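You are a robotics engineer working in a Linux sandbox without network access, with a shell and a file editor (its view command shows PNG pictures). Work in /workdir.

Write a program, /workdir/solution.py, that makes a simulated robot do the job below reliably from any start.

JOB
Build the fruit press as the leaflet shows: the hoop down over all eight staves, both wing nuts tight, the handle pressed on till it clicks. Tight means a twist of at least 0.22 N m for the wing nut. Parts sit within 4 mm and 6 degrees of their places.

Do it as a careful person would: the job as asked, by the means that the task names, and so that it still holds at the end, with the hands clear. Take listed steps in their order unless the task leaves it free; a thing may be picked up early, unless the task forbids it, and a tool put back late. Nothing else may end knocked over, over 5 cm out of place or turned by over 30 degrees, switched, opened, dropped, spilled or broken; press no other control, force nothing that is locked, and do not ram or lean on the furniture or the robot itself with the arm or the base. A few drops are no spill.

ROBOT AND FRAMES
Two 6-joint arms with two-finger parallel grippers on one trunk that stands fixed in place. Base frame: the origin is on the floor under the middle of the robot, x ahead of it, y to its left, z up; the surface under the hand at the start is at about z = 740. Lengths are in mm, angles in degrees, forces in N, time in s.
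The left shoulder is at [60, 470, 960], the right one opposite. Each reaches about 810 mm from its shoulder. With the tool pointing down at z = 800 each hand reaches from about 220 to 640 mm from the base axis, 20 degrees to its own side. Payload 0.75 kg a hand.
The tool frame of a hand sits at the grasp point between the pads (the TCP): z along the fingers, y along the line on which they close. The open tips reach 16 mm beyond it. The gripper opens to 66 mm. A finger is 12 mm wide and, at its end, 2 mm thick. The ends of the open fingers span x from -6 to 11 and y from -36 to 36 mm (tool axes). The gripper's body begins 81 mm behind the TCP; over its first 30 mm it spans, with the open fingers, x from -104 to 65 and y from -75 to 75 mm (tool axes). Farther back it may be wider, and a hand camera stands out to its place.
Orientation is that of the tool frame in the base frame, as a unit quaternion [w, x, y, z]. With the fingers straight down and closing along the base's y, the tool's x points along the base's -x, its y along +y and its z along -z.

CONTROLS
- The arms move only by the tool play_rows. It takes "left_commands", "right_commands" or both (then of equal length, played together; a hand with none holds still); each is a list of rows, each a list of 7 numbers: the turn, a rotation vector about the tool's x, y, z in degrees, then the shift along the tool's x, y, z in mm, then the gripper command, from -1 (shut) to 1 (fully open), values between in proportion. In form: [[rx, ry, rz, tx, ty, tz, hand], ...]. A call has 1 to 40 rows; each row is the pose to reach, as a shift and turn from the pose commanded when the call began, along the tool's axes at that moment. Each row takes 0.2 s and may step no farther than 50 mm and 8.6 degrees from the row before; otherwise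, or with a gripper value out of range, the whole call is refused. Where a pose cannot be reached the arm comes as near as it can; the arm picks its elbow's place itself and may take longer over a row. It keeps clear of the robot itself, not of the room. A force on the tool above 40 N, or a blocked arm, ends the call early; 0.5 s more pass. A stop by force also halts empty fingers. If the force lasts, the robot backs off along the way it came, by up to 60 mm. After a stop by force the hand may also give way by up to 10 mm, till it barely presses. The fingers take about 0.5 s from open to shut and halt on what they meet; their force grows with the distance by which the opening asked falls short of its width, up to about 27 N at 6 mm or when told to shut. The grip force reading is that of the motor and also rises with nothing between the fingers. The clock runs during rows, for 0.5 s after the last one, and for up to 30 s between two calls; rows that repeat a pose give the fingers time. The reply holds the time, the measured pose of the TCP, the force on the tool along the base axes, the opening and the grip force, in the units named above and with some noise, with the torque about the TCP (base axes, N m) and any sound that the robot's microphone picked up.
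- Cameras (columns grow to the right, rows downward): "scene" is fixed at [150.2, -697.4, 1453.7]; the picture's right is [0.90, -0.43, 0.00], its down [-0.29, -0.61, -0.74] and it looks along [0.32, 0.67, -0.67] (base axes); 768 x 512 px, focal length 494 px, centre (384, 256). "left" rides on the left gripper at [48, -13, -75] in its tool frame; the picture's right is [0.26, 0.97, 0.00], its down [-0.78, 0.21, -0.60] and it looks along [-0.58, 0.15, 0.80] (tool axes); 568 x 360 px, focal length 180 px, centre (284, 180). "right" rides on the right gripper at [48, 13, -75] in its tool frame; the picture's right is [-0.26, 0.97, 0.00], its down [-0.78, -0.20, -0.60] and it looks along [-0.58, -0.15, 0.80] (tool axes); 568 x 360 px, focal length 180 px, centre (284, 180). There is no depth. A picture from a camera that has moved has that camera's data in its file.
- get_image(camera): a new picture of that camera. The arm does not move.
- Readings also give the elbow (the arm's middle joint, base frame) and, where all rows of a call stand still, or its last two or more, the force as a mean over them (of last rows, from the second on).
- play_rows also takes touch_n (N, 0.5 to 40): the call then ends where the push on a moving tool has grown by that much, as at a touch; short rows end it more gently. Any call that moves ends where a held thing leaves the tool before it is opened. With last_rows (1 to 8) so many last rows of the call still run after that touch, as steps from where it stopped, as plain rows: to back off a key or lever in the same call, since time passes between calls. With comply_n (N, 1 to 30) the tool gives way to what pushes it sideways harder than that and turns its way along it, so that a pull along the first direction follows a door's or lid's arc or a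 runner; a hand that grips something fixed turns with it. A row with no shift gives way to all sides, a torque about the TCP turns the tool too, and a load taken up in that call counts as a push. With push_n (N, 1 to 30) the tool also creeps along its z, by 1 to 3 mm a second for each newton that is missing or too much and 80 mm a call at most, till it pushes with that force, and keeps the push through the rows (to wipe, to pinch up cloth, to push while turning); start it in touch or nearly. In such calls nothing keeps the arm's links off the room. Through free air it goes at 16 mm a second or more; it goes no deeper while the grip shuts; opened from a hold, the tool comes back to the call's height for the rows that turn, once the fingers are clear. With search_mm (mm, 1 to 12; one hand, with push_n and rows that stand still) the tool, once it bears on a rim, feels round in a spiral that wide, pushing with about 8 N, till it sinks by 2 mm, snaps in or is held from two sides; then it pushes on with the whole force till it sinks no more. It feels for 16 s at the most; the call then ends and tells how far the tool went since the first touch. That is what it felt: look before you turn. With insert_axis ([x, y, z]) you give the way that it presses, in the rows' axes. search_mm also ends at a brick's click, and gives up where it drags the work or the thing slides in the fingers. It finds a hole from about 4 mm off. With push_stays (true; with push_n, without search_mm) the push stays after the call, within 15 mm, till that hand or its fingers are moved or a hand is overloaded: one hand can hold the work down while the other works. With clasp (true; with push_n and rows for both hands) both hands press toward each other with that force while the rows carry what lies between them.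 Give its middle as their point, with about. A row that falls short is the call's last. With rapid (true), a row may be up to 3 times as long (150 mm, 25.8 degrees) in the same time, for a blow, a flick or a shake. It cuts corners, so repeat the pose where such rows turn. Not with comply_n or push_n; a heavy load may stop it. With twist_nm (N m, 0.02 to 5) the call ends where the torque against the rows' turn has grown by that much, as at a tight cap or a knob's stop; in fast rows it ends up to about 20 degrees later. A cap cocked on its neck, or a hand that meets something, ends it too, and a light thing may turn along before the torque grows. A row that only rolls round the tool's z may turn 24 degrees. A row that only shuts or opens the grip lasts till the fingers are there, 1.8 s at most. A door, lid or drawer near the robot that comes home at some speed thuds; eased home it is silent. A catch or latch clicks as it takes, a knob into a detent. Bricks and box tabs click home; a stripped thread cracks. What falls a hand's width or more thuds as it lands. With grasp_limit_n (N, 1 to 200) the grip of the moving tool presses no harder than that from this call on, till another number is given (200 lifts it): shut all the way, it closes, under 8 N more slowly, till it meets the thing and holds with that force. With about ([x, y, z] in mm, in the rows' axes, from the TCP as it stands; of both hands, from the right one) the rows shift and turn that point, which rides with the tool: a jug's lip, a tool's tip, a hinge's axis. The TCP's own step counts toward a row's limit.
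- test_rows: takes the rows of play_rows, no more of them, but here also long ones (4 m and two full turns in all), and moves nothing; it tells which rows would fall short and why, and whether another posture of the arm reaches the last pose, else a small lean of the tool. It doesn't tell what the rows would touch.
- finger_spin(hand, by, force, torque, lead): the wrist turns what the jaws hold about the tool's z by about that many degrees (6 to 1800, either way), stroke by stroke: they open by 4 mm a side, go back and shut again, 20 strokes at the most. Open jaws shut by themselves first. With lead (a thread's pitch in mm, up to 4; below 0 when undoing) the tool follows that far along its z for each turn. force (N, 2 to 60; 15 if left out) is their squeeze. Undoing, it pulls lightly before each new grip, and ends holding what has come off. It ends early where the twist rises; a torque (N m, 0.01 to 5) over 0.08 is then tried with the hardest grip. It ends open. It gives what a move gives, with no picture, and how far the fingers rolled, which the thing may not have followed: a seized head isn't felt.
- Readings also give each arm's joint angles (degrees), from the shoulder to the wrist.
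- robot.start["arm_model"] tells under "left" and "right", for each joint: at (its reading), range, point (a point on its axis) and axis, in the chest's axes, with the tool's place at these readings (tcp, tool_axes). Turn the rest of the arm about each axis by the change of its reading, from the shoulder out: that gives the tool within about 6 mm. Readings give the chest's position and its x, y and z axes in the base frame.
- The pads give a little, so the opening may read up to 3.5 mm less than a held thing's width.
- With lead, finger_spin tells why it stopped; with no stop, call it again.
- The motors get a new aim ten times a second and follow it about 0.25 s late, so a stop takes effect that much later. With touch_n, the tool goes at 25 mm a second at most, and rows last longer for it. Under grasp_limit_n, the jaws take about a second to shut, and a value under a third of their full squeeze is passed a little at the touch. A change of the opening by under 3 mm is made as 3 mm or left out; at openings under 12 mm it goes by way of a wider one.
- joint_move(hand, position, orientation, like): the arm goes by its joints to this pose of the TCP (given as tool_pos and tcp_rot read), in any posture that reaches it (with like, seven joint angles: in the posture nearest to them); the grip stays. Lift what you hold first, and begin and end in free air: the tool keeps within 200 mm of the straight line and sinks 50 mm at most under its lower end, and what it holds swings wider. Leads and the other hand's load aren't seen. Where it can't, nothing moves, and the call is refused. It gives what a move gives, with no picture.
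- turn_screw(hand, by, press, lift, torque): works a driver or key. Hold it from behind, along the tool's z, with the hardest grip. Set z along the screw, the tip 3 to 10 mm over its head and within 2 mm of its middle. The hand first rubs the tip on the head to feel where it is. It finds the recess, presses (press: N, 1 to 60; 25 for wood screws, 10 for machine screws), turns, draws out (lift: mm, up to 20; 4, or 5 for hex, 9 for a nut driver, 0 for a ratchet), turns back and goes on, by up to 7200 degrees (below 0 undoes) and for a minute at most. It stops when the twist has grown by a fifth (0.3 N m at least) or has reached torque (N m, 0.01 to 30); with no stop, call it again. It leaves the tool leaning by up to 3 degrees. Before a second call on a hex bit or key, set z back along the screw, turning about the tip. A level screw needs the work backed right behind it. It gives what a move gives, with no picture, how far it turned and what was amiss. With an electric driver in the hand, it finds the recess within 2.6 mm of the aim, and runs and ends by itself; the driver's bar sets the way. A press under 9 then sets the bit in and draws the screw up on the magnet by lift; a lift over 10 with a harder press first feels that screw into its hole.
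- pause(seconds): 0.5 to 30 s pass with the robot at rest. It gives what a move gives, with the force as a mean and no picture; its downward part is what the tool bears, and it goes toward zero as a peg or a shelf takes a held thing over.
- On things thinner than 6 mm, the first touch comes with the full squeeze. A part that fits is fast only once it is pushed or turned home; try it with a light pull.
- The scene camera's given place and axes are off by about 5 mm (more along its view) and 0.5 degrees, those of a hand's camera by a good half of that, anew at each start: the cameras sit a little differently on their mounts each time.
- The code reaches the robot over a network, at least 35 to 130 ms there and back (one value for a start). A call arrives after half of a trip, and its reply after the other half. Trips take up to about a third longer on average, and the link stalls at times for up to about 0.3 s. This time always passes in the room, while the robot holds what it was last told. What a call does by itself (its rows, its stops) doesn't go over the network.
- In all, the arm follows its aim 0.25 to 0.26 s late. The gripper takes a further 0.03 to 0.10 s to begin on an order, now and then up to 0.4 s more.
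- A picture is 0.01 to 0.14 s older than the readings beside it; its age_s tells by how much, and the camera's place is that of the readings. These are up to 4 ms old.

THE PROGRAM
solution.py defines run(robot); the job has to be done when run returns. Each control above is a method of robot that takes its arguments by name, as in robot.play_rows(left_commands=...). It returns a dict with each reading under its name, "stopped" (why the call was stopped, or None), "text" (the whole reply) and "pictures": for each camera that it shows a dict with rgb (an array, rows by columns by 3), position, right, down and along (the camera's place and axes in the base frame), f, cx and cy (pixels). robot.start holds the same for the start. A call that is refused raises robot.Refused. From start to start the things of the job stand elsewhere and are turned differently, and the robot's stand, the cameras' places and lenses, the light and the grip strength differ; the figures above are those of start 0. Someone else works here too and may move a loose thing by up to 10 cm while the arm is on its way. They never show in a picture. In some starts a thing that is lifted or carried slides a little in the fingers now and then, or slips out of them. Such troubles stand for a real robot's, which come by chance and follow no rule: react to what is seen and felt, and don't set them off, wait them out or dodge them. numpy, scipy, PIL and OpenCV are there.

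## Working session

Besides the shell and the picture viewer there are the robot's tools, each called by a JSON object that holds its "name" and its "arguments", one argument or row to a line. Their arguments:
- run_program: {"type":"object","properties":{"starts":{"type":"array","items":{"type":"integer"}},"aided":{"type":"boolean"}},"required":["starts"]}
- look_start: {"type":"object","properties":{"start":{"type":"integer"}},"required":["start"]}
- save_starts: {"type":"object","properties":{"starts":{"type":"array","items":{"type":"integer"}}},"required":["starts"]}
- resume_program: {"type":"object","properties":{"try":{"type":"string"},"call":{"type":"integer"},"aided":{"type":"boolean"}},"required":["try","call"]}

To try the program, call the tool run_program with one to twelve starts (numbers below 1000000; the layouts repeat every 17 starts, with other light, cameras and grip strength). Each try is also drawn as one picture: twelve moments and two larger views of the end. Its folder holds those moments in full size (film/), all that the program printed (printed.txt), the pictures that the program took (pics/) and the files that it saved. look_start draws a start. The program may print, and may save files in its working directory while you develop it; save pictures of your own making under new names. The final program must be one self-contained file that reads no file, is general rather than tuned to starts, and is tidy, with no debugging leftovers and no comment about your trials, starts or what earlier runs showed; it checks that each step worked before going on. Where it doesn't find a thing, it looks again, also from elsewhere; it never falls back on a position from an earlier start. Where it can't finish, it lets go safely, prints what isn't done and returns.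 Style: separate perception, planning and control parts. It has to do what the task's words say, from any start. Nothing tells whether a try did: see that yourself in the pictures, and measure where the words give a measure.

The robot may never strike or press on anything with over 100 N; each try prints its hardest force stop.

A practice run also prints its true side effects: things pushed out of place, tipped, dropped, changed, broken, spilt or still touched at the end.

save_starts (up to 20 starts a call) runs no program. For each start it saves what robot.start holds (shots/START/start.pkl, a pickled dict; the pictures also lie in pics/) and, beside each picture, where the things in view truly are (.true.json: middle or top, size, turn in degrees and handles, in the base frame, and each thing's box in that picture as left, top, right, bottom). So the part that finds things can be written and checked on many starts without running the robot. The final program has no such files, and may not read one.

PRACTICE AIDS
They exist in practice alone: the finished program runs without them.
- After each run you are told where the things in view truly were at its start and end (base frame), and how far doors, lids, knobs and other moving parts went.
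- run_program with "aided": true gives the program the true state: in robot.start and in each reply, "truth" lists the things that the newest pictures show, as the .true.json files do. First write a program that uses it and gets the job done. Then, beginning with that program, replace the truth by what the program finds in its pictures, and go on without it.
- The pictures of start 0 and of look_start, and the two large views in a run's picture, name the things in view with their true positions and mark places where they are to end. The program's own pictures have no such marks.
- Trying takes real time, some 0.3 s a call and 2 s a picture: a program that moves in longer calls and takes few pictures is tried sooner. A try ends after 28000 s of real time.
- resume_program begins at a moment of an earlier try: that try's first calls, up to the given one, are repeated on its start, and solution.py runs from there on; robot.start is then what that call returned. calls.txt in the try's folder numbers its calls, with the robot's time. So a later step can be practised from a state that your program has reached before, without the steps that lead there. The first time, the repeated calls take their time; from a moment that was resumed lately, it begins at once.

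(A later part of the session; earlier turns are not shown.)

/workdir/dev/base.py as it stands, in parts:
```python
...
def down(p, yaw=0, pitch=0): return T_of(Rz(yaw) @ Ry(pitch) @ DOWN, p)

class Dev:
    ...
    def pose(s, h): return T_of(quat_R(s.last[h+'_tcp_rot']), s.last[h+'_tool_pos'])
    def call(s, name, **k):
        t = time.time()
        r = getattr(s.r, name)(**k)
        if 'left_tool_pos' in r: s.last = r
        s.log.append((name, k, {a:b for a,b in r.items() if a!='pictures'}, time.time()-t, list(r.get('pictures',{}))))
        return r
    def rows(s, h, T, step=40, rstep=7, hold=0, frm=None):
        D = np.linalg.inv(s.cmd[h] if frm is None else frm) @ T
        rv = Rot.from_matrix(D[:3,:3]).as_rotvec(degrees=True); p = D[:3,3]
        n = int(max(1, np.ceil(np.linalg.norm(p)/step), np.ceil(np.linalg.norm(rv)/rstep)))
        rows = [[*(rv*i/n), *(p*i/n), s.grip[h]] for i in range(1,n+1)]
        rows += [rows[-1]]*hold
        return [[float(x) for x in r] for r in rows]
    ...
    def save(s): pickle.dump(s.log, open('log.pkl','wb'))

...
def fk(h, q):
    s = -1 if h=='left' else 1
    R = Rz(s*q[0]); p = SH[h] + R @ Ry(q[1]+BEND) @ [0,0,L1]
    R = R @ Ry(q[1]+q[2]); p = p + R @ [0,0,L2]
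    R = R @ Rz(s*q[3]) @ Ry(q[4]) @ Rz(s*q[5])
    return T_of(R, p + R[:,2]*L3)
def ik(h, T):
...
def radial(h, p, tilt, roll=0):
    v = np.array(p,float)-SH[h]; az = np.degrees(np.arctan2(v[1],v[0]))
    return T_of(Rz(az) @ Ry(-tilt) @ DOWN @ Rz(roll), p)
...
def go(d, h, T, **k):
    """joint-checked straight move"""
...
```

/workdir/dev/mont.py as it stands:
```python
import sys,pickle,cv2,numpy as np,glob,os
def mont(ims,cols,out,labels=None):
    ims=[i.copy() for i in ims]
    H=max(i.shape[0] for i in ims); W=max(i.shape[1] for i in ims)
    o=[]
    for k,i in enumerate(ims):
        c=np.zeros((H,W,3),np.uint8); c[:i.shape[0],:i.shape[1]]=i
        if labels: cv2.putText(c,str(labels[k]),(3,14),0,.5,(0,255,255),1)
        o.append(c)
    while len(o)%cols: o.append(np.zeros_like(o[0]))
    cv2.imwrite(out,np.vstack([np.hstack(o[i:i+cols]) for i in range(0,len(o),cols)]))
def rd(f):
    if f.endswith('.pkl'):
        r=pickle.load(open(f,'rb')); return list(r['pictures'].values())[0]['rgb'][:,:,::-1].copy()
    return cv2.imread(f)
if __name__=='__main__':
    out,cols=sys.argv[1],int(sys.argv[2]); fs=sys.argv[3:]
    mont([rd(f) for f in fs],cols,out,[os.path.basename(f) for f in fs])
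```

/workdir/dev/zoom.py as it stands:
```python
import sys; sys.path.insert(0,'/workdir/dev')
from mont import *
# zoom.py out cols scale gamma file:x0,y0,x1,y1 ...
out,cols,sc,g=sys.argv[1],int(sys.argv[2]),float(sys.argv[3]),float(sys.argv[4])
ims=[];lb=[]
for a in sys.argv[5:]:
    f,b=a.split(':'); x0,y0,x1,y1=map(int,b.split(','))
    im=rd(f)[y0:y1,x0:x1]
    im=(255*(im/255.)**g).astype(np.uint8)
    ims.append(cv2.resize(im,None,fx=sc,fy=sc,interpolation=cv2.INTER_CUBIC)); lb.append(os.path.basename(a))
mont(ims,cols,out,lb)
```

View /workdir/v/a.png

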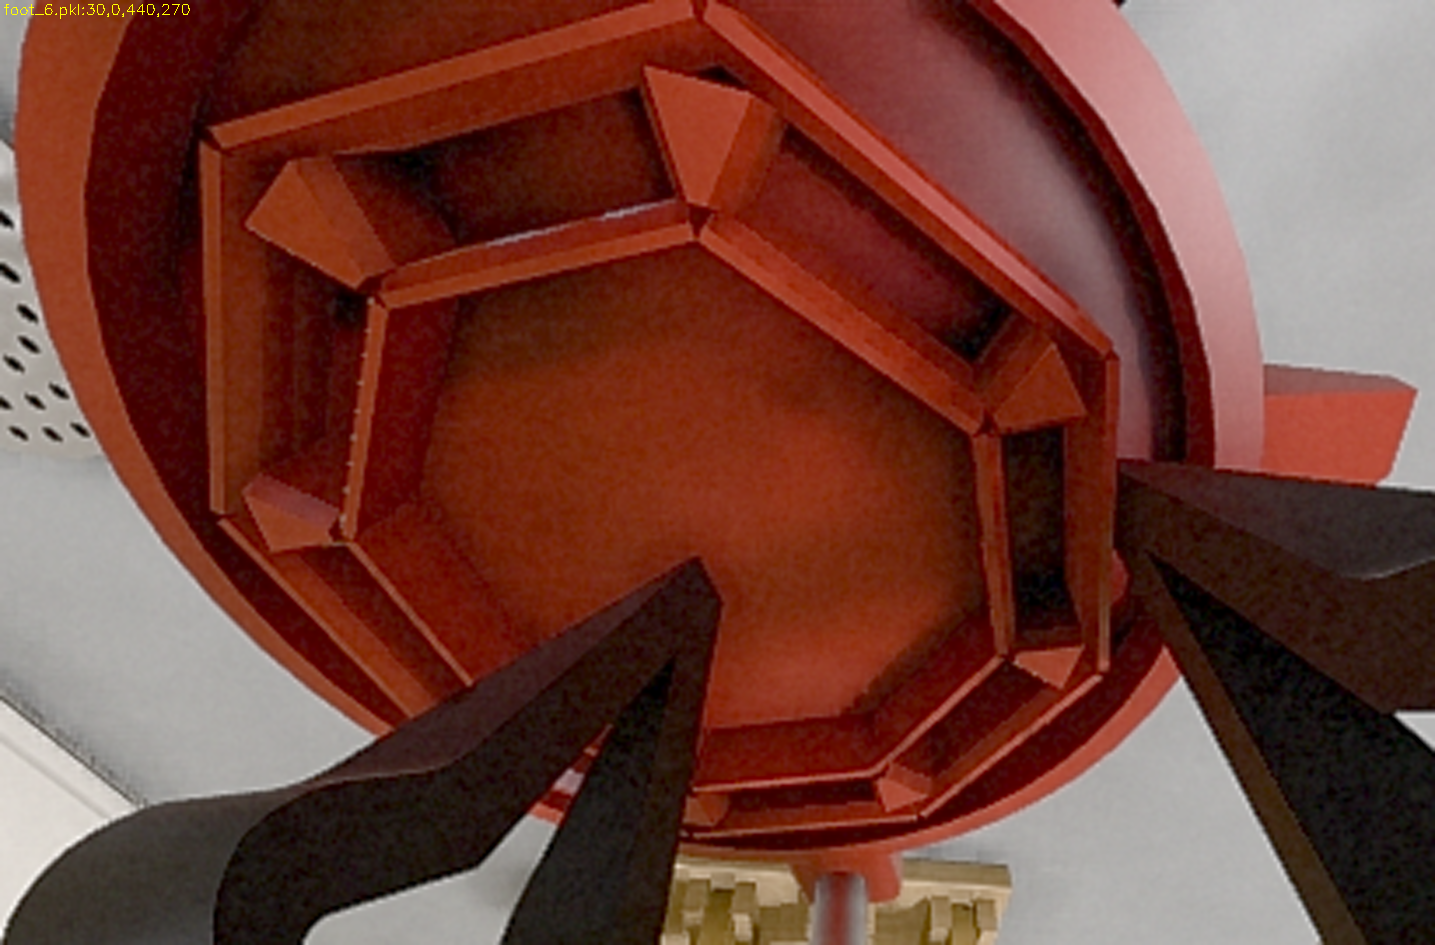

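View /workdir/v/b.png

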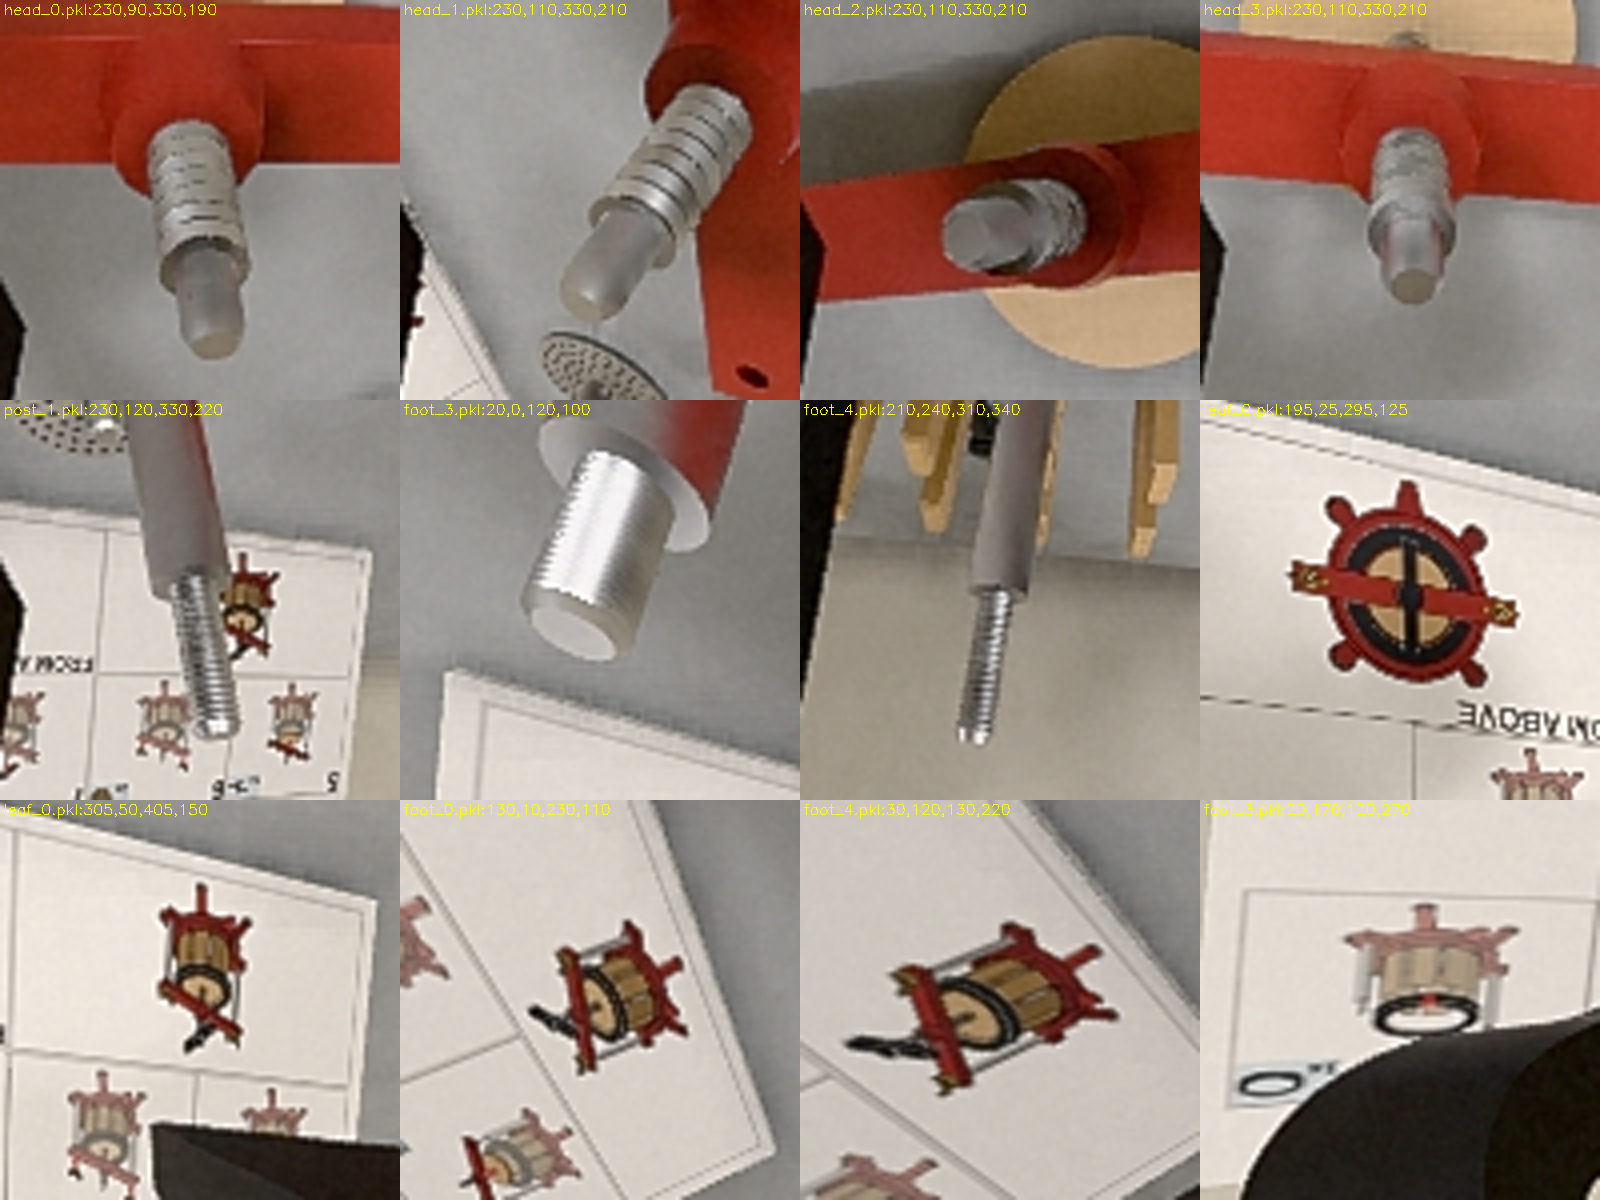

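```bash
cd /workdir && cat > dev/e3.py <<'EOF'
def run(robot):
    d = Dev(robot); rng=np.random.default_rng(0); out=[]
    go(d,'left', down([250,400,1000])); go(d,'right', down([250,-400,1000]))
    for h in ('right','left'):
        s = -1 if h=='right' else 1
        for base in (down([330,s*60,980]), down([300,s*420,900]), radial(h,[560,s*200,960],20,70)):
            go(d,h,base)
            q0 = ik(h,base)
            for i in range(26):
                amp = [3,1,.4,1.5][i%4]
                if i%2==0: q = q0+rng.normal(size=6)*amp*[1,.5,1,1,1,1]
                else: q = q+rng.normal(size=6)*amp*.5
                q[2]=max(q[2],24)
                T = fk(h,q)
                r = d.call('play_rows', **{h+'_commands': d.rows(h,T,15,3,0 if i%3 else 2)})
                d.cmd[h]=T
                out.append((h,q.copy(),d.pose(h),r[h+'_joint angles'],r[h+'_contact_force'],r[h+'_wrist_torque'],r['t'],0))
                if i%7==3:
                    r = d.call('pause', seconds=2)
                    out.append((h,q.copy(),d.pose(h),r[h+'_joint angles'],r[h+'_contact_force'],r[h+'_wrist_torque'],r['t'],1))
        go(d,h, down([250,s*400,1000]))
    pickle.dump(out,open('servo.pkl','wb'))
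    d.save()
EOF
cat dev/base.py dev/e3.py > solution.py
```

```text
(no output)
```

{"name": "run_program", "arguments": {
  "starts": [0,9]
}}

```text
start 0: the program ran to its end; ended at 260 s after 200 calls; force stops 0; side effects: none; picture: runs/005_start0/film.png
truly, at the start (base frame, mm): press foot middle [540.0, -41.0, 845.0], turned 98.0 degrees; strainer disc middle [303.0, -124.0, 753.0], turned -71.0 degrees; stave middle [486.0, 291.0, 802.0], turned -103.0 degrees; stave middle [535.0, 279.0, 802.0], turned -103.0 degrees; stave middle [583.0, 268.0, 802.0], turned -103.0 degrees; stave middle [632.0, 256.0, 802.0], turned -103.0 degrees; stave middle [470.0, 223.0, 802.0], turned -103.0 degrees; stave middle [518.0, 211.0, 802.0], turned -103.0 degrees; stave middle [567.0, 200.0, 802.0], turned -103.0 degrees; stave middle [615.0, 188.0, 802.0], turned -103.0 degrees; hoop middle [345.0, -319.0, 749.0], turned 178.0 degrees; press head middle [570.0, -291.0, 800.0], turned 32.0 degrees; wing nut middle [324.0, -25.0, 749.0], turned 119.0 degrees; wing nut middle [561.0, 119.0, 749.0], turned -157.0 degrees; press handle middle [329.0, 181.0, 751.0], turned 97.0 degrees; stave rack middle [551.0, 240.0, 753.0], turned -103.0 degrees
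truly, at the end (base frame, mm): press foot middle [540.0, -41.0, 845.0], turned 98.0 degrees; strainer disc middle [303.0, -124.0, 753.0], turned -71.0 degrees; stave middle [486.0, 291.0, 802.0], turned -103.0 degrees; stave middle [535.0, 279.0, 802.0], turned -103.0 degrees; stave middle [583.0, 268.0, 802.0], turned -103.0 degrees; stave middle [632.0, 256.0, 802.0], turned -103.0 degrees; stave middle [470.0, 223.0, 802.0], turned -103.0 degrees; stave middle [518.0, 211.0, 802.0], turned -103.0 degrees; stave middle [567.0, 200.0, 802.0], turned -103.0 degrees; stave middle [615.0, 188.0, 802.0], turned -103.0 degrees; hoop middle [345.0, -319.0, 749.0], turned 178.0 degrees; press head middle [570.0, -291.0, 800.0], turned 32.0 degrees; wing nut middle [324.0, -25.0, 749.0], turned 119.0 degrees; wing nut middle [561.0, 119.0, 749.0], turned -157.0 degrees; press handle middle [329.0, 181.0, 751.0], turned 97.0 degrees; stave rack middle [551.0, 240.0, 753.0], turned -103.0 degrees
left to [ 250.  400. 1000.] err [ 0.8 -2.6  1.2] [ 0.3 -0.6 -0.1] F [3.1, -2.1, 0.4] gap 66.0 None t 1.8 []
right to [ 250. -400. 1000.] err [ 1.6  2.5 -0.3] [-0.6 -0.2 -0.2] F [2.3, 1.8, 2.3] gap 66.0 None t 4.4 []
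right to [330. -60. 980.] err [ 2.  -3.9 -0.3] [-0.1  0.  -0.5] F [-3.8, -7.1, -1.6] gap 66.0 None t 7.0 []
right to [ 300. -420.  900.] err [-0.4  5.3 -1.2] [-1.  0.  0.] F [3.5, 1.7, -0.5] gap 66.0 None t 48.2 []
right to [ 560. -200.  960.] err [-1.9 -0.4 -0.1] [-0.1  0.6  0.1] F [-6.1, -4.2, -2.1] gap 66.0 None t 89.0 []
right to [ 250. -400. 1000.] err [ 2.3  1.6 -0.3] [-1.  -0.1  0.1] F [2.6, 2.1, 0.9] gap 66.0 None t 131.7 []
left to [330.  60. 980.] err [-0.2  2.1 -2.1] [-0.6 -0.5  0.1] F [-4.3, 7.3, -1.6] gap 66.0 None t 134.3 []
left to [300. 420. 900.] err [ 3.8 -2.  -0.3] [ 0.3 -0.2  0.1] F [5.1, -1.9, 0.4] gap 66.0 None t 177.2 []
left to [560. 200. 960.] err [-1.6  3.2 -0.7] [ 0.2  0.3 -0.5] F [-7.0, 3.7, -2.0] gap 66.0 None t 218.6 []
left to [ 250.  400. 1000.] err [ 2.5 -2.2  0.5] [ 0.2 -0.3  0.6] F [2.6, -2.2, 1.1] gap 66.0 None t 260.5 []

start 9: the program ran to its end; ended at 269 s after 200 calls; force stops 0; side effects: none; picture: runs/005_start9/film.png
truly, at the start (base frame, mm): press foot middle [495.0, -51.0, 845.0], turned -94.0 degrees; strainer disc middle [344.0, -240.0, 753.0], turned -87.0 degrees; stave middle [450.0, 195.0, 802.0], turned -90.0 degrees; stave middle [500.0, 195.0, 802.0], turned -90.0 degrees; stave middle [550.0, 195.0, 802.0], turned -90.0 degrees; stave middle [600.0, 195.0, 802.0], turned -90.0 degrees; stave middle [450.0, 125.0, 802.0], turned -90.0 degrees; stave middle [500.0, 125.0, 802.0], turned -90.0 degrees; stave middle [550.0, 125.0, 802.0], turned -90.0 degrees; stave middle [600.0, 125.0, 802.0], turned -90.0 degrees; hoop middle [389.0, -432.0, 749.0], turned -134.0 degrees; press head middle [628.0, -310.0, 800.0], turned -25.0 degrees; wing nut middle [310.0, 56.0, 749.0],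 turned 160.0 degrees; wing nut middle [344.0, -135.0, 749.0], turned 90.0 degrees; press handle middle [570.0, 267.0, 751.0], turned 104.0 degrees; stave rack middle [525.0, 160.0, 753.0], turned -90.0 degrees
truly, at the end (base frame, mm): press foot middle [495.0, -51.0, 845.0], turned -94.0 degrees; strainer disc middle [344.0, -240.0, 753.0], turned -87.0 degrees; stave middle [450.0, 195.0, 802.0], turned -90.0 degrees; stave middle [500.0, 195.0, 802.0], turned -90.0 degrees; stave middle [550.0, 195.0, 802.0], turned -90.0 degrees; stave middle [600.0, 195.0, 802.0], turned -90.0 degrees; stave middle [450.0, 125.0, 802.0], turned -90.0 degrees; stave middle [500.0, 125.0, 802.0], turned -90.0 degrees; stave middle [600.0, 125.0, 802.0], turned -90.0 degrees; hoop middle [389.0, -432.0, 749.0], turned -134.0 degrees; press head middle [707.0, -319.0, 800.0], turned -26.0 degrees; wing nut middle [310.0, 56.0, 749.0], turned 160.0 degrees; wing nut middle [344.0, -135.0, 749.0], turned 90.0 degrees; press handle middle [570.0, 267.0, 751.0], turned 104.0 degrees; stave rack middle [525.0, 160.0, 753.0], turned -90.0 degrees
left to [ 250.  400. 1000.] err [ 2.6 -3.5 -0.7] [ 0.3 -0.5  0.3] F [4.0, -1.9, 0.7] gap 66.0 None t 1.9 []
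right to [ 250. -400. 1000.] err [0.2 2.5 0.7] [-0.5 -0.3  0.1] F [2.4, 2.7, 1.4] gap 66.0 None t 4.5 []
right to [330. -60. 980.] err [-0.7 -4.3  0.2] [0.1 0.  0.1] F [-4.5, -7.3, -1.1] gap 66.0 None t 7.2 []
right to [ 300. -420.  900.] err [-3.2  2.4  0.2] [-1.   0.  -0.1] F [4.6, 1.4, -0.7] gap 66.0 None t 50.3 []
right to [ 560. -200.  960.] err [-3.  -2.9 -1.1] [0.2 1.  0.2] F [-6.2, -3.1, -1.7] gap 66.0 None t 92.3 []
right to [ 250. -400. 1000.] err [-0.5  1.1  0.5] [-1.  -0.5  0.1] F [3.0, 0.8, 2.2] gap 66.0 None t 136.2 []
left to [330.  60. 980.] err [ 0.   5.1 -0.6] [-0.5 -0.3  0.5] F [-3.5, 5.8, -1.7] gap 66.0 None t 138.8 []
left to [300. 420. 900.] err [ 2.5 -2.6  0.4] [0.3 0.  0. ] F [4.3, -1.5, -0.7] gap 66.0 None t 183.1 []
left to [560. 200. 960.] err [ 0.2  3.8 -1.2] [ 0.2  0.3 -0.4] F [-6.0, 4.2, -1.3] gap 66.0 None t 225.9 []
left to [ 250.  400. 1000.] err [ 1.6 -2.   0.3] [ 0.1 -0.8  0.7] F [3.4, -1.4, 1.1] gap 66.0 None t 269.0 []
```

```bash
cd /workdir && cat > /tmp/t.py <<'EOF'
import sys; sys.path.insert(0,'/workdir/dev')
from base import *
import cv2
np.set_printoptions(precision=2,suppress=True,linewidth=200)
img=np.full((2*250,6*260,3),255,np.uint8)
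for si,s in enumerate((0,9)):
    O=pickle.load(open(f'runs/005_start{s}/servo.pkl','rb'))
    prev=None
    for k,(h,q,T,qm,F,M,t,p) in enumerate(O):
        qm=np.delete(qm,2)
        if si==0 and k<32: print(p,'want',q-(prev if prev is not None else qm),'err',qm-q,'F',F)
        if prev is not None and not p and np.abs(q-prev).max()<15:
            for j in range(6):
                x=np.clip((q-prev)[j],-4,4); y=(qm-q)[j]
                cv2.circle(img,(int(j*260+130+x*30),int(si*250+125-y*80)),2,[(255,0,0),(0,0,255),(0,150,0),(0,0,0),(200,0,200),(0,150,200)][(k//30)%6],-1)
        prev=qm
    for j in range(6):
        cv2.line(img,(j*260+10,si*250+125),(j*260+250,si*250+125),(150,150,150)); cv2.line(img,(j*260+130,si*250+45),(j*260+130,si*250+205),(150,150,150))
cv2.imwrite('v/a.png',img)
EOF
python3 /tmp/t.py; python3 -c "import matplotlib" 
```

```text
0 want [ 0.61  0.24 -0.15  0.11  0.32  0.82] err [-0.61 -0.24  0.15 -0.11 -0.32 -0.82] F [2.1, 3.5, 1.8]
0 want [ 1.26  0.71 -0.5  -0.52  0.01  0.84] err [-0.56 -0.61  0.6   0.22 -0.11 -0.64] F [-2.3, -2.3, -0.4]
0 want [-1.4   0.29 -2.67 -0.19  1.81 -0.59] err [ 0.2  -0.29  0.77 -0.01 -0.31 -0.01] F [-4.2, -5.5, -2.0]
0 want [ 0.11  1.08 -0.86  1.03 -0.19  0.27] err [-0.11 -0.18  0.16  0.07  0.29 -0.27] F [-3.1, -5.8, -1.8]
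1 want [ 0.11  0.18 -0.16 -0.07 -0.29  0.27] err [-0.11 -0.18  0.06  0.07  0.29 -0.27] F [-4.0, -5.0, -1.9]
0 want [ 3.44 -0.42 -1.7  -3.57 -0.94  0.79] err [-0.24  0.42  0.5   0.27  0.04 -0.59] F [-0.5, -3.8, -2.4]
0 want [-0.26 -0.53 -0.58  0.01  0.06  0.77] err [ 0.26  0.53  0.48 -0.01 -0.06 -0.37] F [0.8, -1.1, -1.0]
0 want [-2.73 -0.59  2.15  3.1   0.83  0.14] err [ 0.13  0.59  0.35 -0.2  -0.63 -0.04] F [4.8, 6.9, 0.2]
0 want [ 0.88 -0.   -0.16 -0.04  1.72  1.51] err [-0.58  0.    0.16  0.14 -0.52 -0.81] F [3.1, 3.2, 1.3]
0 want [ 5.24  1.41  0.4  -4.12 -0.08  0.7 ] err [-0.34 -0.81  0.4   0.12 -0.52 -0.3 ] F [0.6, 0.4, 2.4]
0 want [-0.31  1.01 -0.18  0.22 -0.08 -0.03] err [ 0.31 -0.71  0.18 -0.22 -0.22  0.03] F [-0.3, 0.0, 1.4]
0 want [-5.24 -1.7  -0.77  3.3   0.96 -1.77] err [ 0.04  0.7   0.67 -0.1  -0.26  0.07] F [3.0, 3.9, -0.7]
1 want [-0.04 -0.7  -0.67  0.1   0.26 -0.07] err [ 0.04  0.6   0.67 -0.   -0.36 -0.03] F [3.1, 4.8, -1.2]
0 want [ 1.15  0.39 -0.2  -1.65  0.4   0.54] err [-0.55 -0.49  0.2   0.25  0.1  -0.54] F [-2.4, -2.4, -0.2]
0 want [ 2.55 -1.19  4.1  -2.36 -2.25  2.94] err [-0.35  0.79 -0.3   0.16  0.15 -0.34] F [3.5, 6.8, 1.0]
0 want [ 0.37  0.21  0.39 -0.48 -0.34 -0.21] err [-0.37 -0.31 -0.09  0.18  0.04 -0.09] F [1.6, 3.0, 1.6]
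0 want [-3.18  0.36 -5.24  4.62  1.83 -1.49] err [ 0.18 -0.26  0.44 -0.32  0.17 -0.11] F [-3.4, -4.9, -1.0]
0 want [-0.39  1.44 -0.76 -0.23  0.02  0.88] err [ 0.39 -0.44  0.36 -0.07  0.08 -0.58] F [-3.1, -4.7, -1.3]
0 want [ 0.82 -1.74 -4.29 -4.1   1.54  2.1 ] err [-0.42  1.04  0.49  0.3  -0.04 -0.5 ] F [-0.5, 0.1, -2.8]
0 want [ 0.33 -1.58 -0.06 -0.94 -0.32  0.81] err [-0.23  1.38 -0.14  0.34  0.42 -0.41] F [0.9, 1.6, -2.1]
1 want [ 0.23 -1.38  0.14 -0.34 -0.42  0.41] err [-0.23  1.08 -0.14  0.04  0.32 -0.21] F [2.0, 2.2, -1.4]
0 want [-1.07  0.41  3.5   4.84 -1.5  -2.99] err [ 0.37 -0.31 -0.2  -0.24  0.1   0.19] F [1.6, 1.5, 1.7]
0 want [ 0.15 -0.25  1.27  0.79  0.53  0.69] err [-0.15  0.25 -0.27 -0.19 -0.13 -0.39] F [2.9, 4.3, 2.0]
0 want [ 2.9   1.5  -0.34 -4.68 -0.87 -2.87] err [-0.3  -0.6   0.34  0.28  0.17  0.37] F [-3.3, -5.1, -1.1]
0 want [-0.41  0.73 -0.63 -0.8  -0.7  -0.24] err [ 0.31 -0.53  0.53  0.1  -0.    0.24] F [-3.2, -6.8, -1.1]
0 want [-1.82 -0.6  -0.47  5.12  1.49  2.39] err [ 0.32  0.6  -0.03 -0.22  0.41 -0.29] F [-0.8, -1.7, -1.6]
0 want [-2.1   0.32  0.28  0.53 -0.13  0.58] err [ 0.2  -0.22  0.02 -0.13 -0.27 -0.38] F [1.6, 3.1, 0.9]
0 want [ 2.39 -1.5  -5.97 -0.93 -2.98  2.87] err [-0.59  0.5   0.97  0.13 -0.22 -0.67] F [2.1, 2.2, -1.1]
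1 want [ 0.59 -0.5  -0.97 -0.13  0.22  0.67] err [-0.49  0.4   0.97  0.13 -0.22 -0.57] F [2.7, 3.6, -0.9]
0 want [ 0.35 -0.36 -1.4  -0.38  0.21 -0.17] err [-0.35  0.36  1.4  -0.02 -0.31  0.17] F [-0.3, 0.2, -3.0]
0 want [-44.43 -39.67  70.85  -6.59 -25.76 -48.42] err [-0.57  0.17  0.95  1.29 -0.64 -0.78] F [-1.7, -0.8, -1.6]
0 want [ 0.31 -0.29 -0.04 -1.32  0.68  0.03] err [-0.31  0.29  0.04  1.22 -0.88 -0.73] F [3.5, 1.0, -0.1]Traceback (most recent call last):
  File "<string>", line 1, in <module>
    import matplotlib
ModuleNotFoundError: No module named 'matplotlib'
```

View /workdir/v/a.png

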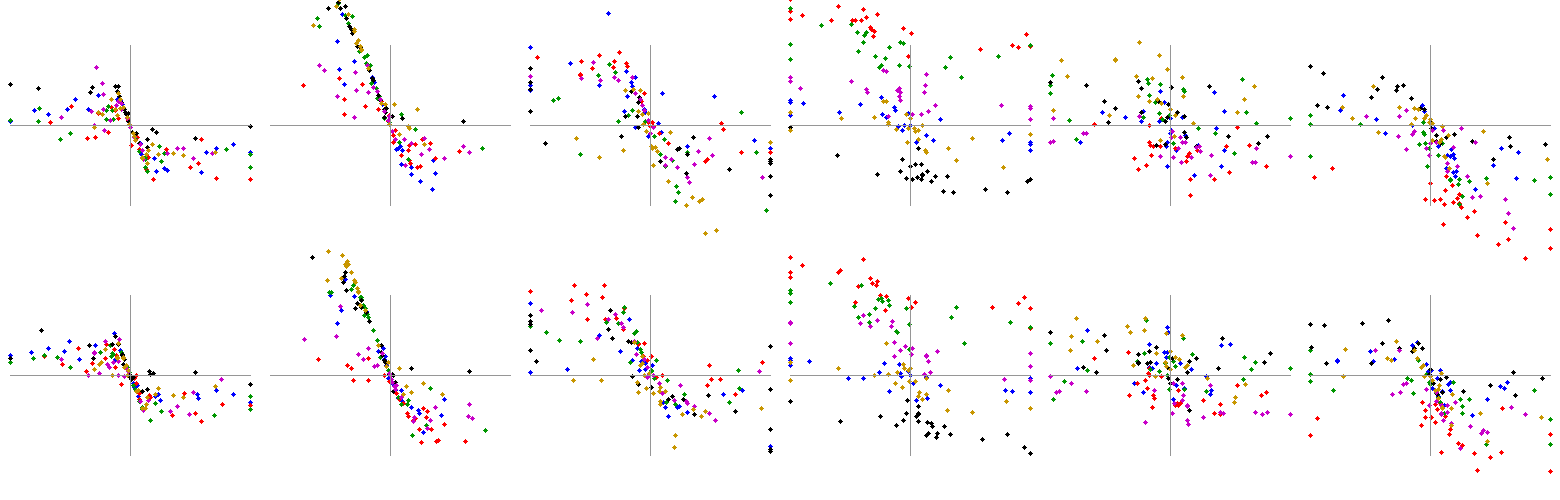

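```bash
mkdir -p /workdir/src && cd /workdir && cat > src/a_geometry.py <<'EOF'
"""Builds the fruit press: strainer, eight staves, hoop, head, wing nuts, handle.

Lengths are in mm, angles in degrees, poses are 4 x 4 matrices.  The file has
five parts: geometry, perception, planning, control, and the job's steps.
"""
import itertools
import re

import cv2
import numpy as np
from scipy.spatial.transform import Rotation

# =============================================================================
# Geometry: poses, the arms, and the shapes of the parts
# =============================================================================

HANDS = ("left", "right")
TABLE_Z = 740.0
UP = np.array([0.0, 0.0, 1.0])
inv = np.linalg.inv
norm = np.linalg.norm


def pose(rotation=np.eye(3), position=(0, 0, 0)):
    matrix = np.eye(4)
    matrix[:3, :3], matrix[:3, 3] = rotation, position
    return matrix


def shift(x=0.0, y=0.0, z=0.0):
    return pose(position=(x, y, z))


def turn(vector):
    return pose(Rotation.from_rotvec(np.array(vector, float), degrees=True).as_matrix())


def rot_x(angle):
    return turn((angle, 0, 0))


def rot_y(angle):
    return turn((0, angle, 0))


def rot_z(angle):
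    return turn((0, 0, angle))


def turn_of(matrix):
    return Rotation.from_matrix(matrix[:3, :3]).as_rotvec(degrees=True)


def apply(matrix, points):
    return np.asarray(points, float) @ matrix[:3, :3].T + matrix[:3, 3]


def unit(vector):
    return vector / np.maximum(norm(vector, axis=-1, keepdims=True), 1e-9)


def heading(vector):
    return np.degrees(np.arctan2(vector[1], vector[0]))


def wrap(angle, period=360.0):
    return (angle + period / 2) % period - period / 2


def angle_between(a, b):
    return np.degrees(np.arccos(np.clip(unit(a) @ unit(b), -1, 1)))


def swing(source, target):
    """The least turn that takes one direction to another."""
    return turn(unit(np.cross(source, target)) * angle_between(source, target))


def on_table(x, y, yaw=0.0):
    return shift(x, y, TABLE_Z) @ rot_z(yaw)


def twist(matrix):
    """A small pose change as six numbers: shift, then turn."""
    return np.r_[matrix[:3, 3], turn_of(matrix)]


def untwist(vector):
    return pose(turn(vector[3:])[:3, :3], vector[:3])


def between(first, second, share):
    return first @ untwist(share * twist(inv(first) @ second))

EOF
cat > src/b_shapes.py <<'EOF'

def loft(*rings):
    """A closed body through polygons that run counter-clockwise, seen from the last."""
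    count = len(rings[0])
    faces = [list(range(count))[::-1], [count * (len(rings) - 1) + i for i in range(count)]]
    for level in range(len(rings) - 1):
        faces += band(level * count, (level + 1) * count, count)
    return np.vstack(rings).astype(float), faces


def band(first, second, count):
    return [[first + i, first + (i + 1) % count, second + (i + 1) % count, second + i] for i in range(count)]


def circle(radius, z, count, phase=0.0):
    angles = np.radians(phase + 360.0 * np.arange(count) / count)
    return np.c_[radius * np.cos(angles), radius * np.sin(angles), np.full(count, z)]


def lathe(profile, count=24, phase=0.0):
    """A turned body; the profile lists (radius, z) from its underside round to its top."""
    return loft(*[circle(radius, z, count, phase) for radius, z in profile])


def ring(profile, count=48):
    vertices = np.vstack([circle(radius, z, count) for radius, z in profile])
    levels = len(profile)
    return vertices, [f for k in range(levels) for f in band(k * count, (k + 1) % levels * count, count)]


def prism(outline, low, high):
    return loft([(x, y, low) for x, y in outline], [(x, y, high) for x, y in outline])


def box(x0, x1, y0, y1, z0, z1):
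    return prism([(x0, y0), (x1, y0), (x1, y1), (x0, y1)], z0, z1)


def placed(matrix, body):
    return apply(matrix, body[0]), body[1]


class Shape:
    """A part's surface as coloured bodies, with points strung along its edges."""

    def __init__(self, bodies, spacing=2.5):
        self.vertices = np.vstack([body[0] for _, body in bodies])
        self.colours = sorted({colour for colour, _ in bodies})
        self.hulls, triangles, sides, start = [], [], {}, 0
        for colour, (vertices, faces) in bodies:
            self.hulls.append(slice(start, start + len(vertices)))
            for face in faces:
                corners = vertices[face]
                normal = unit(np.cross(corners, np.roll(corners, -1, 0)).sum(0))
                face = [start + i for i in face]
                tint = self.colours.index(colour)
                triangles += [(face[0], face[k], face[k + 1], tint) for k in range(1, len(face) - 1)]
                for a, b in zip(face, face[1:] + face[:1]):
                    sides.setdefault((min(a, b), max(a, b), tint), []).append(normal)
            start += len(vertices)
        self.triangles, self.triangle_tint = np.array(triangles)[:, :3], np.array(triangles)[:, 3]
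        ends = np.array(list(sides))
        normals = np.array([pair[:2] for pair in sides.values()])
        spans = self.vertices[ends[:, 1]] - self.vertices[ends[:, 0]]
        counts = np.round(norm(spans, axis=1) / spacing + 0.2).astype(int)
        edge = np.repeat(np.arange(len(ends)), counts)
        self.share = np.concatenate([(np.arange(n) + 0.5) / max(n, 1) for n in counts])
        self.ends = ends[edge, :2]
        self.points = self.vertices[ends[edge, 0]] + spans[edge] * self.share[:, None]
        self.steps = spans[edge] / counts[edge, None]
        self.normals, self.tint = normals[edge], ends[edge, 2]
        self.sharp = (self.normals[:, 0] * self.normals[:, 1]).sum(1) < np.cos(np.radians(35))
        self.centre = (self.vertices.min(0) + self.vertices.max(0)) / 2
        self.radius = norm(self.vertices - self.centre, axis=1).max()

EOF
cat > dev/lib.py <<'EOF'
import glob,pickle,json,sys,os,time
def load_src(ns, only=None):
    for f in sorted(glob.glob('/workdir/src/*.py')):
        if only and os.path.basename(f)[0] not in only: continue
        exec(compile(open(f).read(),f,'exec'),ns)
def truth(s):
    T={}
    for c in ['scene','left','right']:
        for t in json.load(open(f'/workdir/shots/{s}/pics/000_{c}.true.json'))['things']: T[(t['name'],tuple(t['centre']))]=t
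    return list(T.values())
def pic(f,cam=None):
    r=pickle.load(open(f,'rb')); P=r['pictures']
    return P[cam] if cam else list(P.values())[0]
sys.path.insert(0,'/workdir/dev')
from mont import mont
EOF
cd runs/004_start1; python3 ../../dev/zoom.py ../../v/a.png 2 1.5 .45 fing_1.pkl:0,80,568,360 fing_0.2.pkl:0,80,568,360 fing_-0.6.pkl:0,80,568,360 fing_-1.pkl:0,80,568,360
python3 ../../dev/zoom.py ../../v/b.png 3 3.3 .7 post_0.pkl:250,0,420,150 foot_1.pkl:300,0,470,150 foot_2.pkl:240,80,410,230 ../003_start0/nut_1.pkl:210,210,380,360 ../003_start0/disc_0.pkl:280,210,450,360 ../../shots/2/pics/000_scene.png:280,190,450,340
```

```text
(no output)
```

View /workdir/v/a.png

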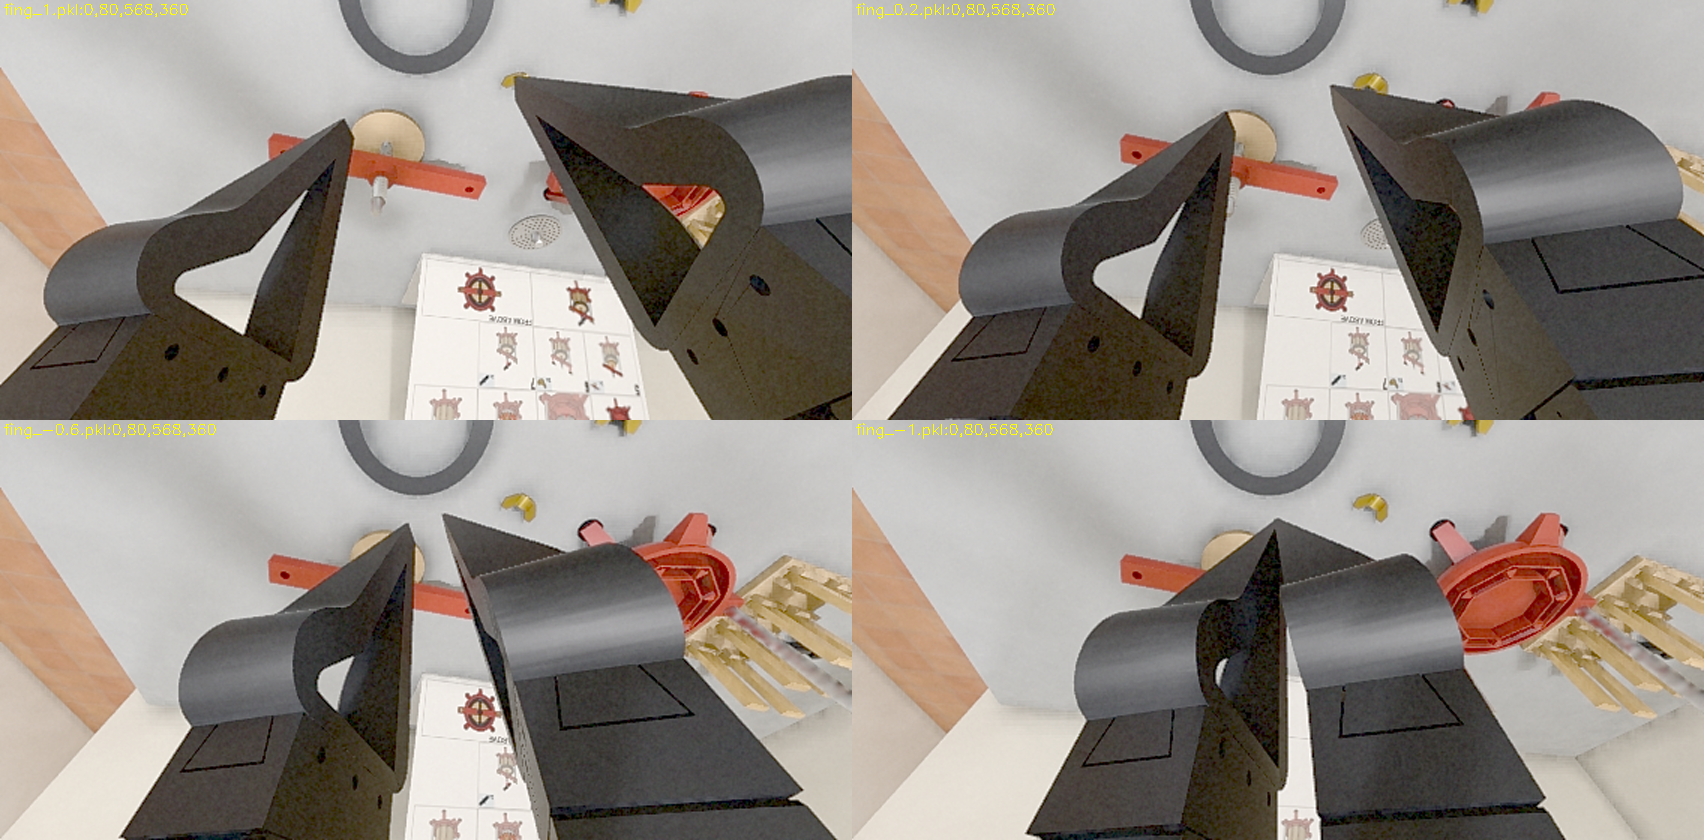

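View /workdir/v/b.png

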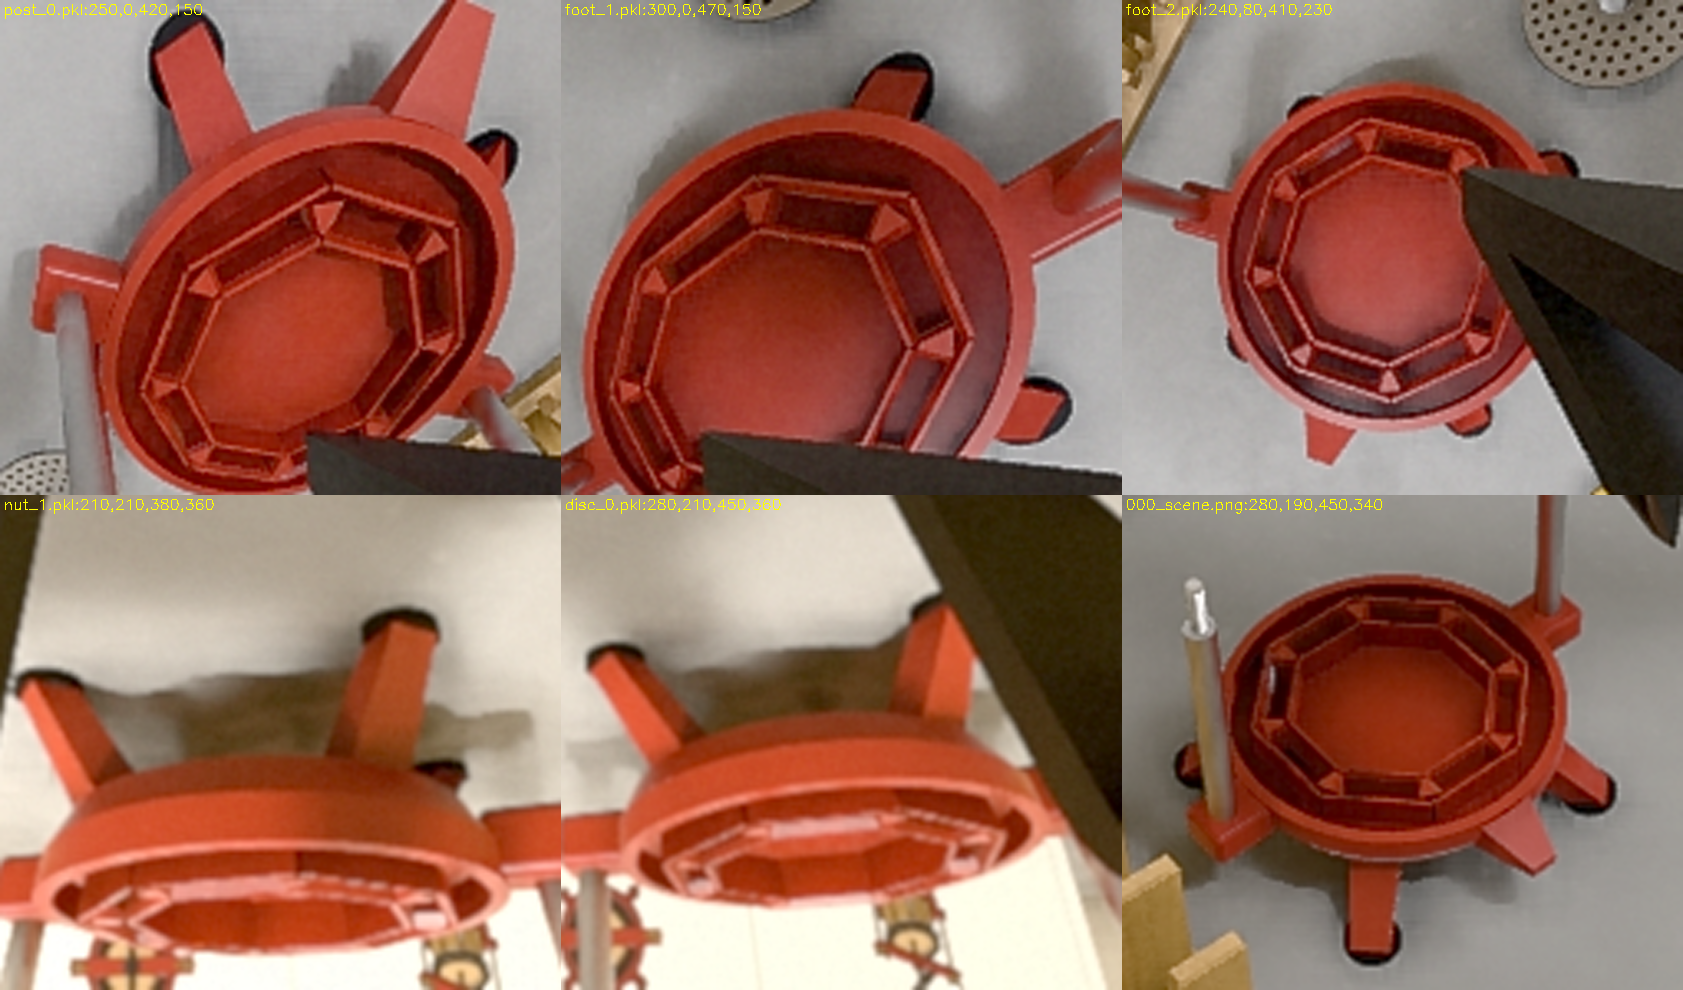

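```bash
cd /workdir && cat > /tmp/t.py <<'EOF'
import sys; sys.path.insert(0,'/workdir/dev')
from lib import *; load_src(globals())
np.set_printoptions(precision=3,suppress=True,linewidth=200)
def qp(r,h): q=r[h+'_tcp_rot']; return pose(Rotation.from_quat([*q[1:],q[0]]).as_matrix(), r[h+'_tool_pos'])
def cp(p): return pose(np.c_[p['right'],p['down'],p['along']],p['position'])
M={}
for h in HANDS:
    Ms=[inv(qp(d,h))@cp(d['pictures'][h]) for d in [pickle.load(open(f'shots/{s}/start.pkl','rb')) for s in range(17)]]
    M[h]=np.mean(Ms,0); print(h,M[h][:3],np.std(Ms,0)[:3].max(0), turn_of(M[h]))
C=M['right']
# zoomed (1.5x, y0=80) picks: (gap, side, u, v)
def P(u,v,ox=0,oy=0): return ((u-ox)/1.5,(v-oy)/1.5+80)
pts={'tip far':[(66,-1,P(344,119)),(66,1,P(515,76)),(39.9,-1,P(1230,112,852)),(39.9,1,P(1331,85,852)),(12.9,-1,P(408,523,0,420)),(12.9,1,P(443,513,0,420))],
'tip near':[(66,-1,P(353,138)),(66,1,P(516,98)),(39.9,-1,P(1236,126,852)),(39.9,1,P(1333,101,852))],
'base inner far':[(66,-1,P(303,378)),(66,1,P(660,351)),(39.9,-1,P(1200,372,852)),(39.9,1,P(1446,356,852)),(12.9,-1,P(401,790,0,420))],
'bulge outer root':[(66,-1,P(63,324)),(39.9,-1,P(975,318,852)),(12.9,-1,P(190,727,0,420)),(12.9,1,P(684,658,0,420)),(39.9,1,P(1678,218,852)),(0,1,P(1463,668,852,420))],
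'bulge inner root':[(66,-1,P(152,313)),(39.9,-1,P(1078,303,852)),(12.9,-1,P(304,712,0,420)),(12.9,1,P(516,683,0,420)),(39.9,1,P(1484,245,852)),(0,1,P(1308,689,852,420))],
'block outer':[(12.9,-1,P(122,836,0,420)),(12.9,1,P(803,798,0,420)),(0,1,P(1543,804,852,420)),(0,-1,P(1028,833,852,420))],
'notch':[(66,-1,P(236,209)),(66,1,P(632,127)),(39.9,-1,P(1138,200,852)),(39.9,1,P(1424,139,852)),(12.9,-1,P(349,606,0,420))],
}
from scipy.optimize import least_squares
for k,obs in pts.items():
    def res(X):
        o=[]
        for g,s,(u,v) in obs:
            c=apply(inv(C),[X[0],s*(X[1]+g/2),X[2]]); o+= [284+180.1*c[0]/c[2]-u,180+180.1*c[1]/c[2]-v]
        return o
    r=least_squares(res,[0,0,-10]); print(k,r.x,r.fun.round(1))
EOF
python3 /tmp/t.py
```

```text
left [[  0.256  -0.776  -0.577  48.411]
 [  0.967   0.206   0.153 -12.948]
 [  0.     -0.597   0.803 -73.494]] [0.001 0.001 0.001 0.582] [-31.151 -23.979  72.421]
right [[ -0.256  -0.776  -0.576  48.374]
 [  0.967  -0.206  -0.153  12.809]
 [  0.     -0.596   0.803 -74.307]] [0.001 0.001 0.001 0.928] [-25.649 -33.353 100.812]
tip far [ 2.228  1.44  24.513] [ 0.8 -0.7 -1.9  1.  -2.4 -0.7 -0.7  0.5 -1.5  0.2  0.6  0.7]
tip near [-6.763  1.897 25.58 ] [ 0.4 -2.5 -1.1 -0.7 -1.7  1.2  0.6  2.3]
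base inner far [-34.924  11.19  -52.2  ] [ 0.4  0.8 -3.3 -1.  -0.5  2.3 -0.2 -0.9 -4.   1. ]
bulge outer root [ 14.512  28.119 -55.13 ] [-2.6  1.1 -2.3 -0.6 -1.2  0.4 -2.6  0.5 -5.8  1.   6.5 -0.7]
bulge inner root [ 14.168   8.807 -54.991] [ 0.7 -0.2 -2.7  0.1 -2.4  0.1 -2.5 -0.3 -4.5  1.2  4.6  0.3]
block outer [ 13.268  28.152 -67.509] [ 1.3  2.7 -9.2 -1.3  7.2 -1.4 -5.8  2.8]
notch [ 10.185  12.456 -28.562] [ 2.8 -1.2  1.2  0.7  0.3 -1.4 -4.5  1.9 -7.8  1.1]
```

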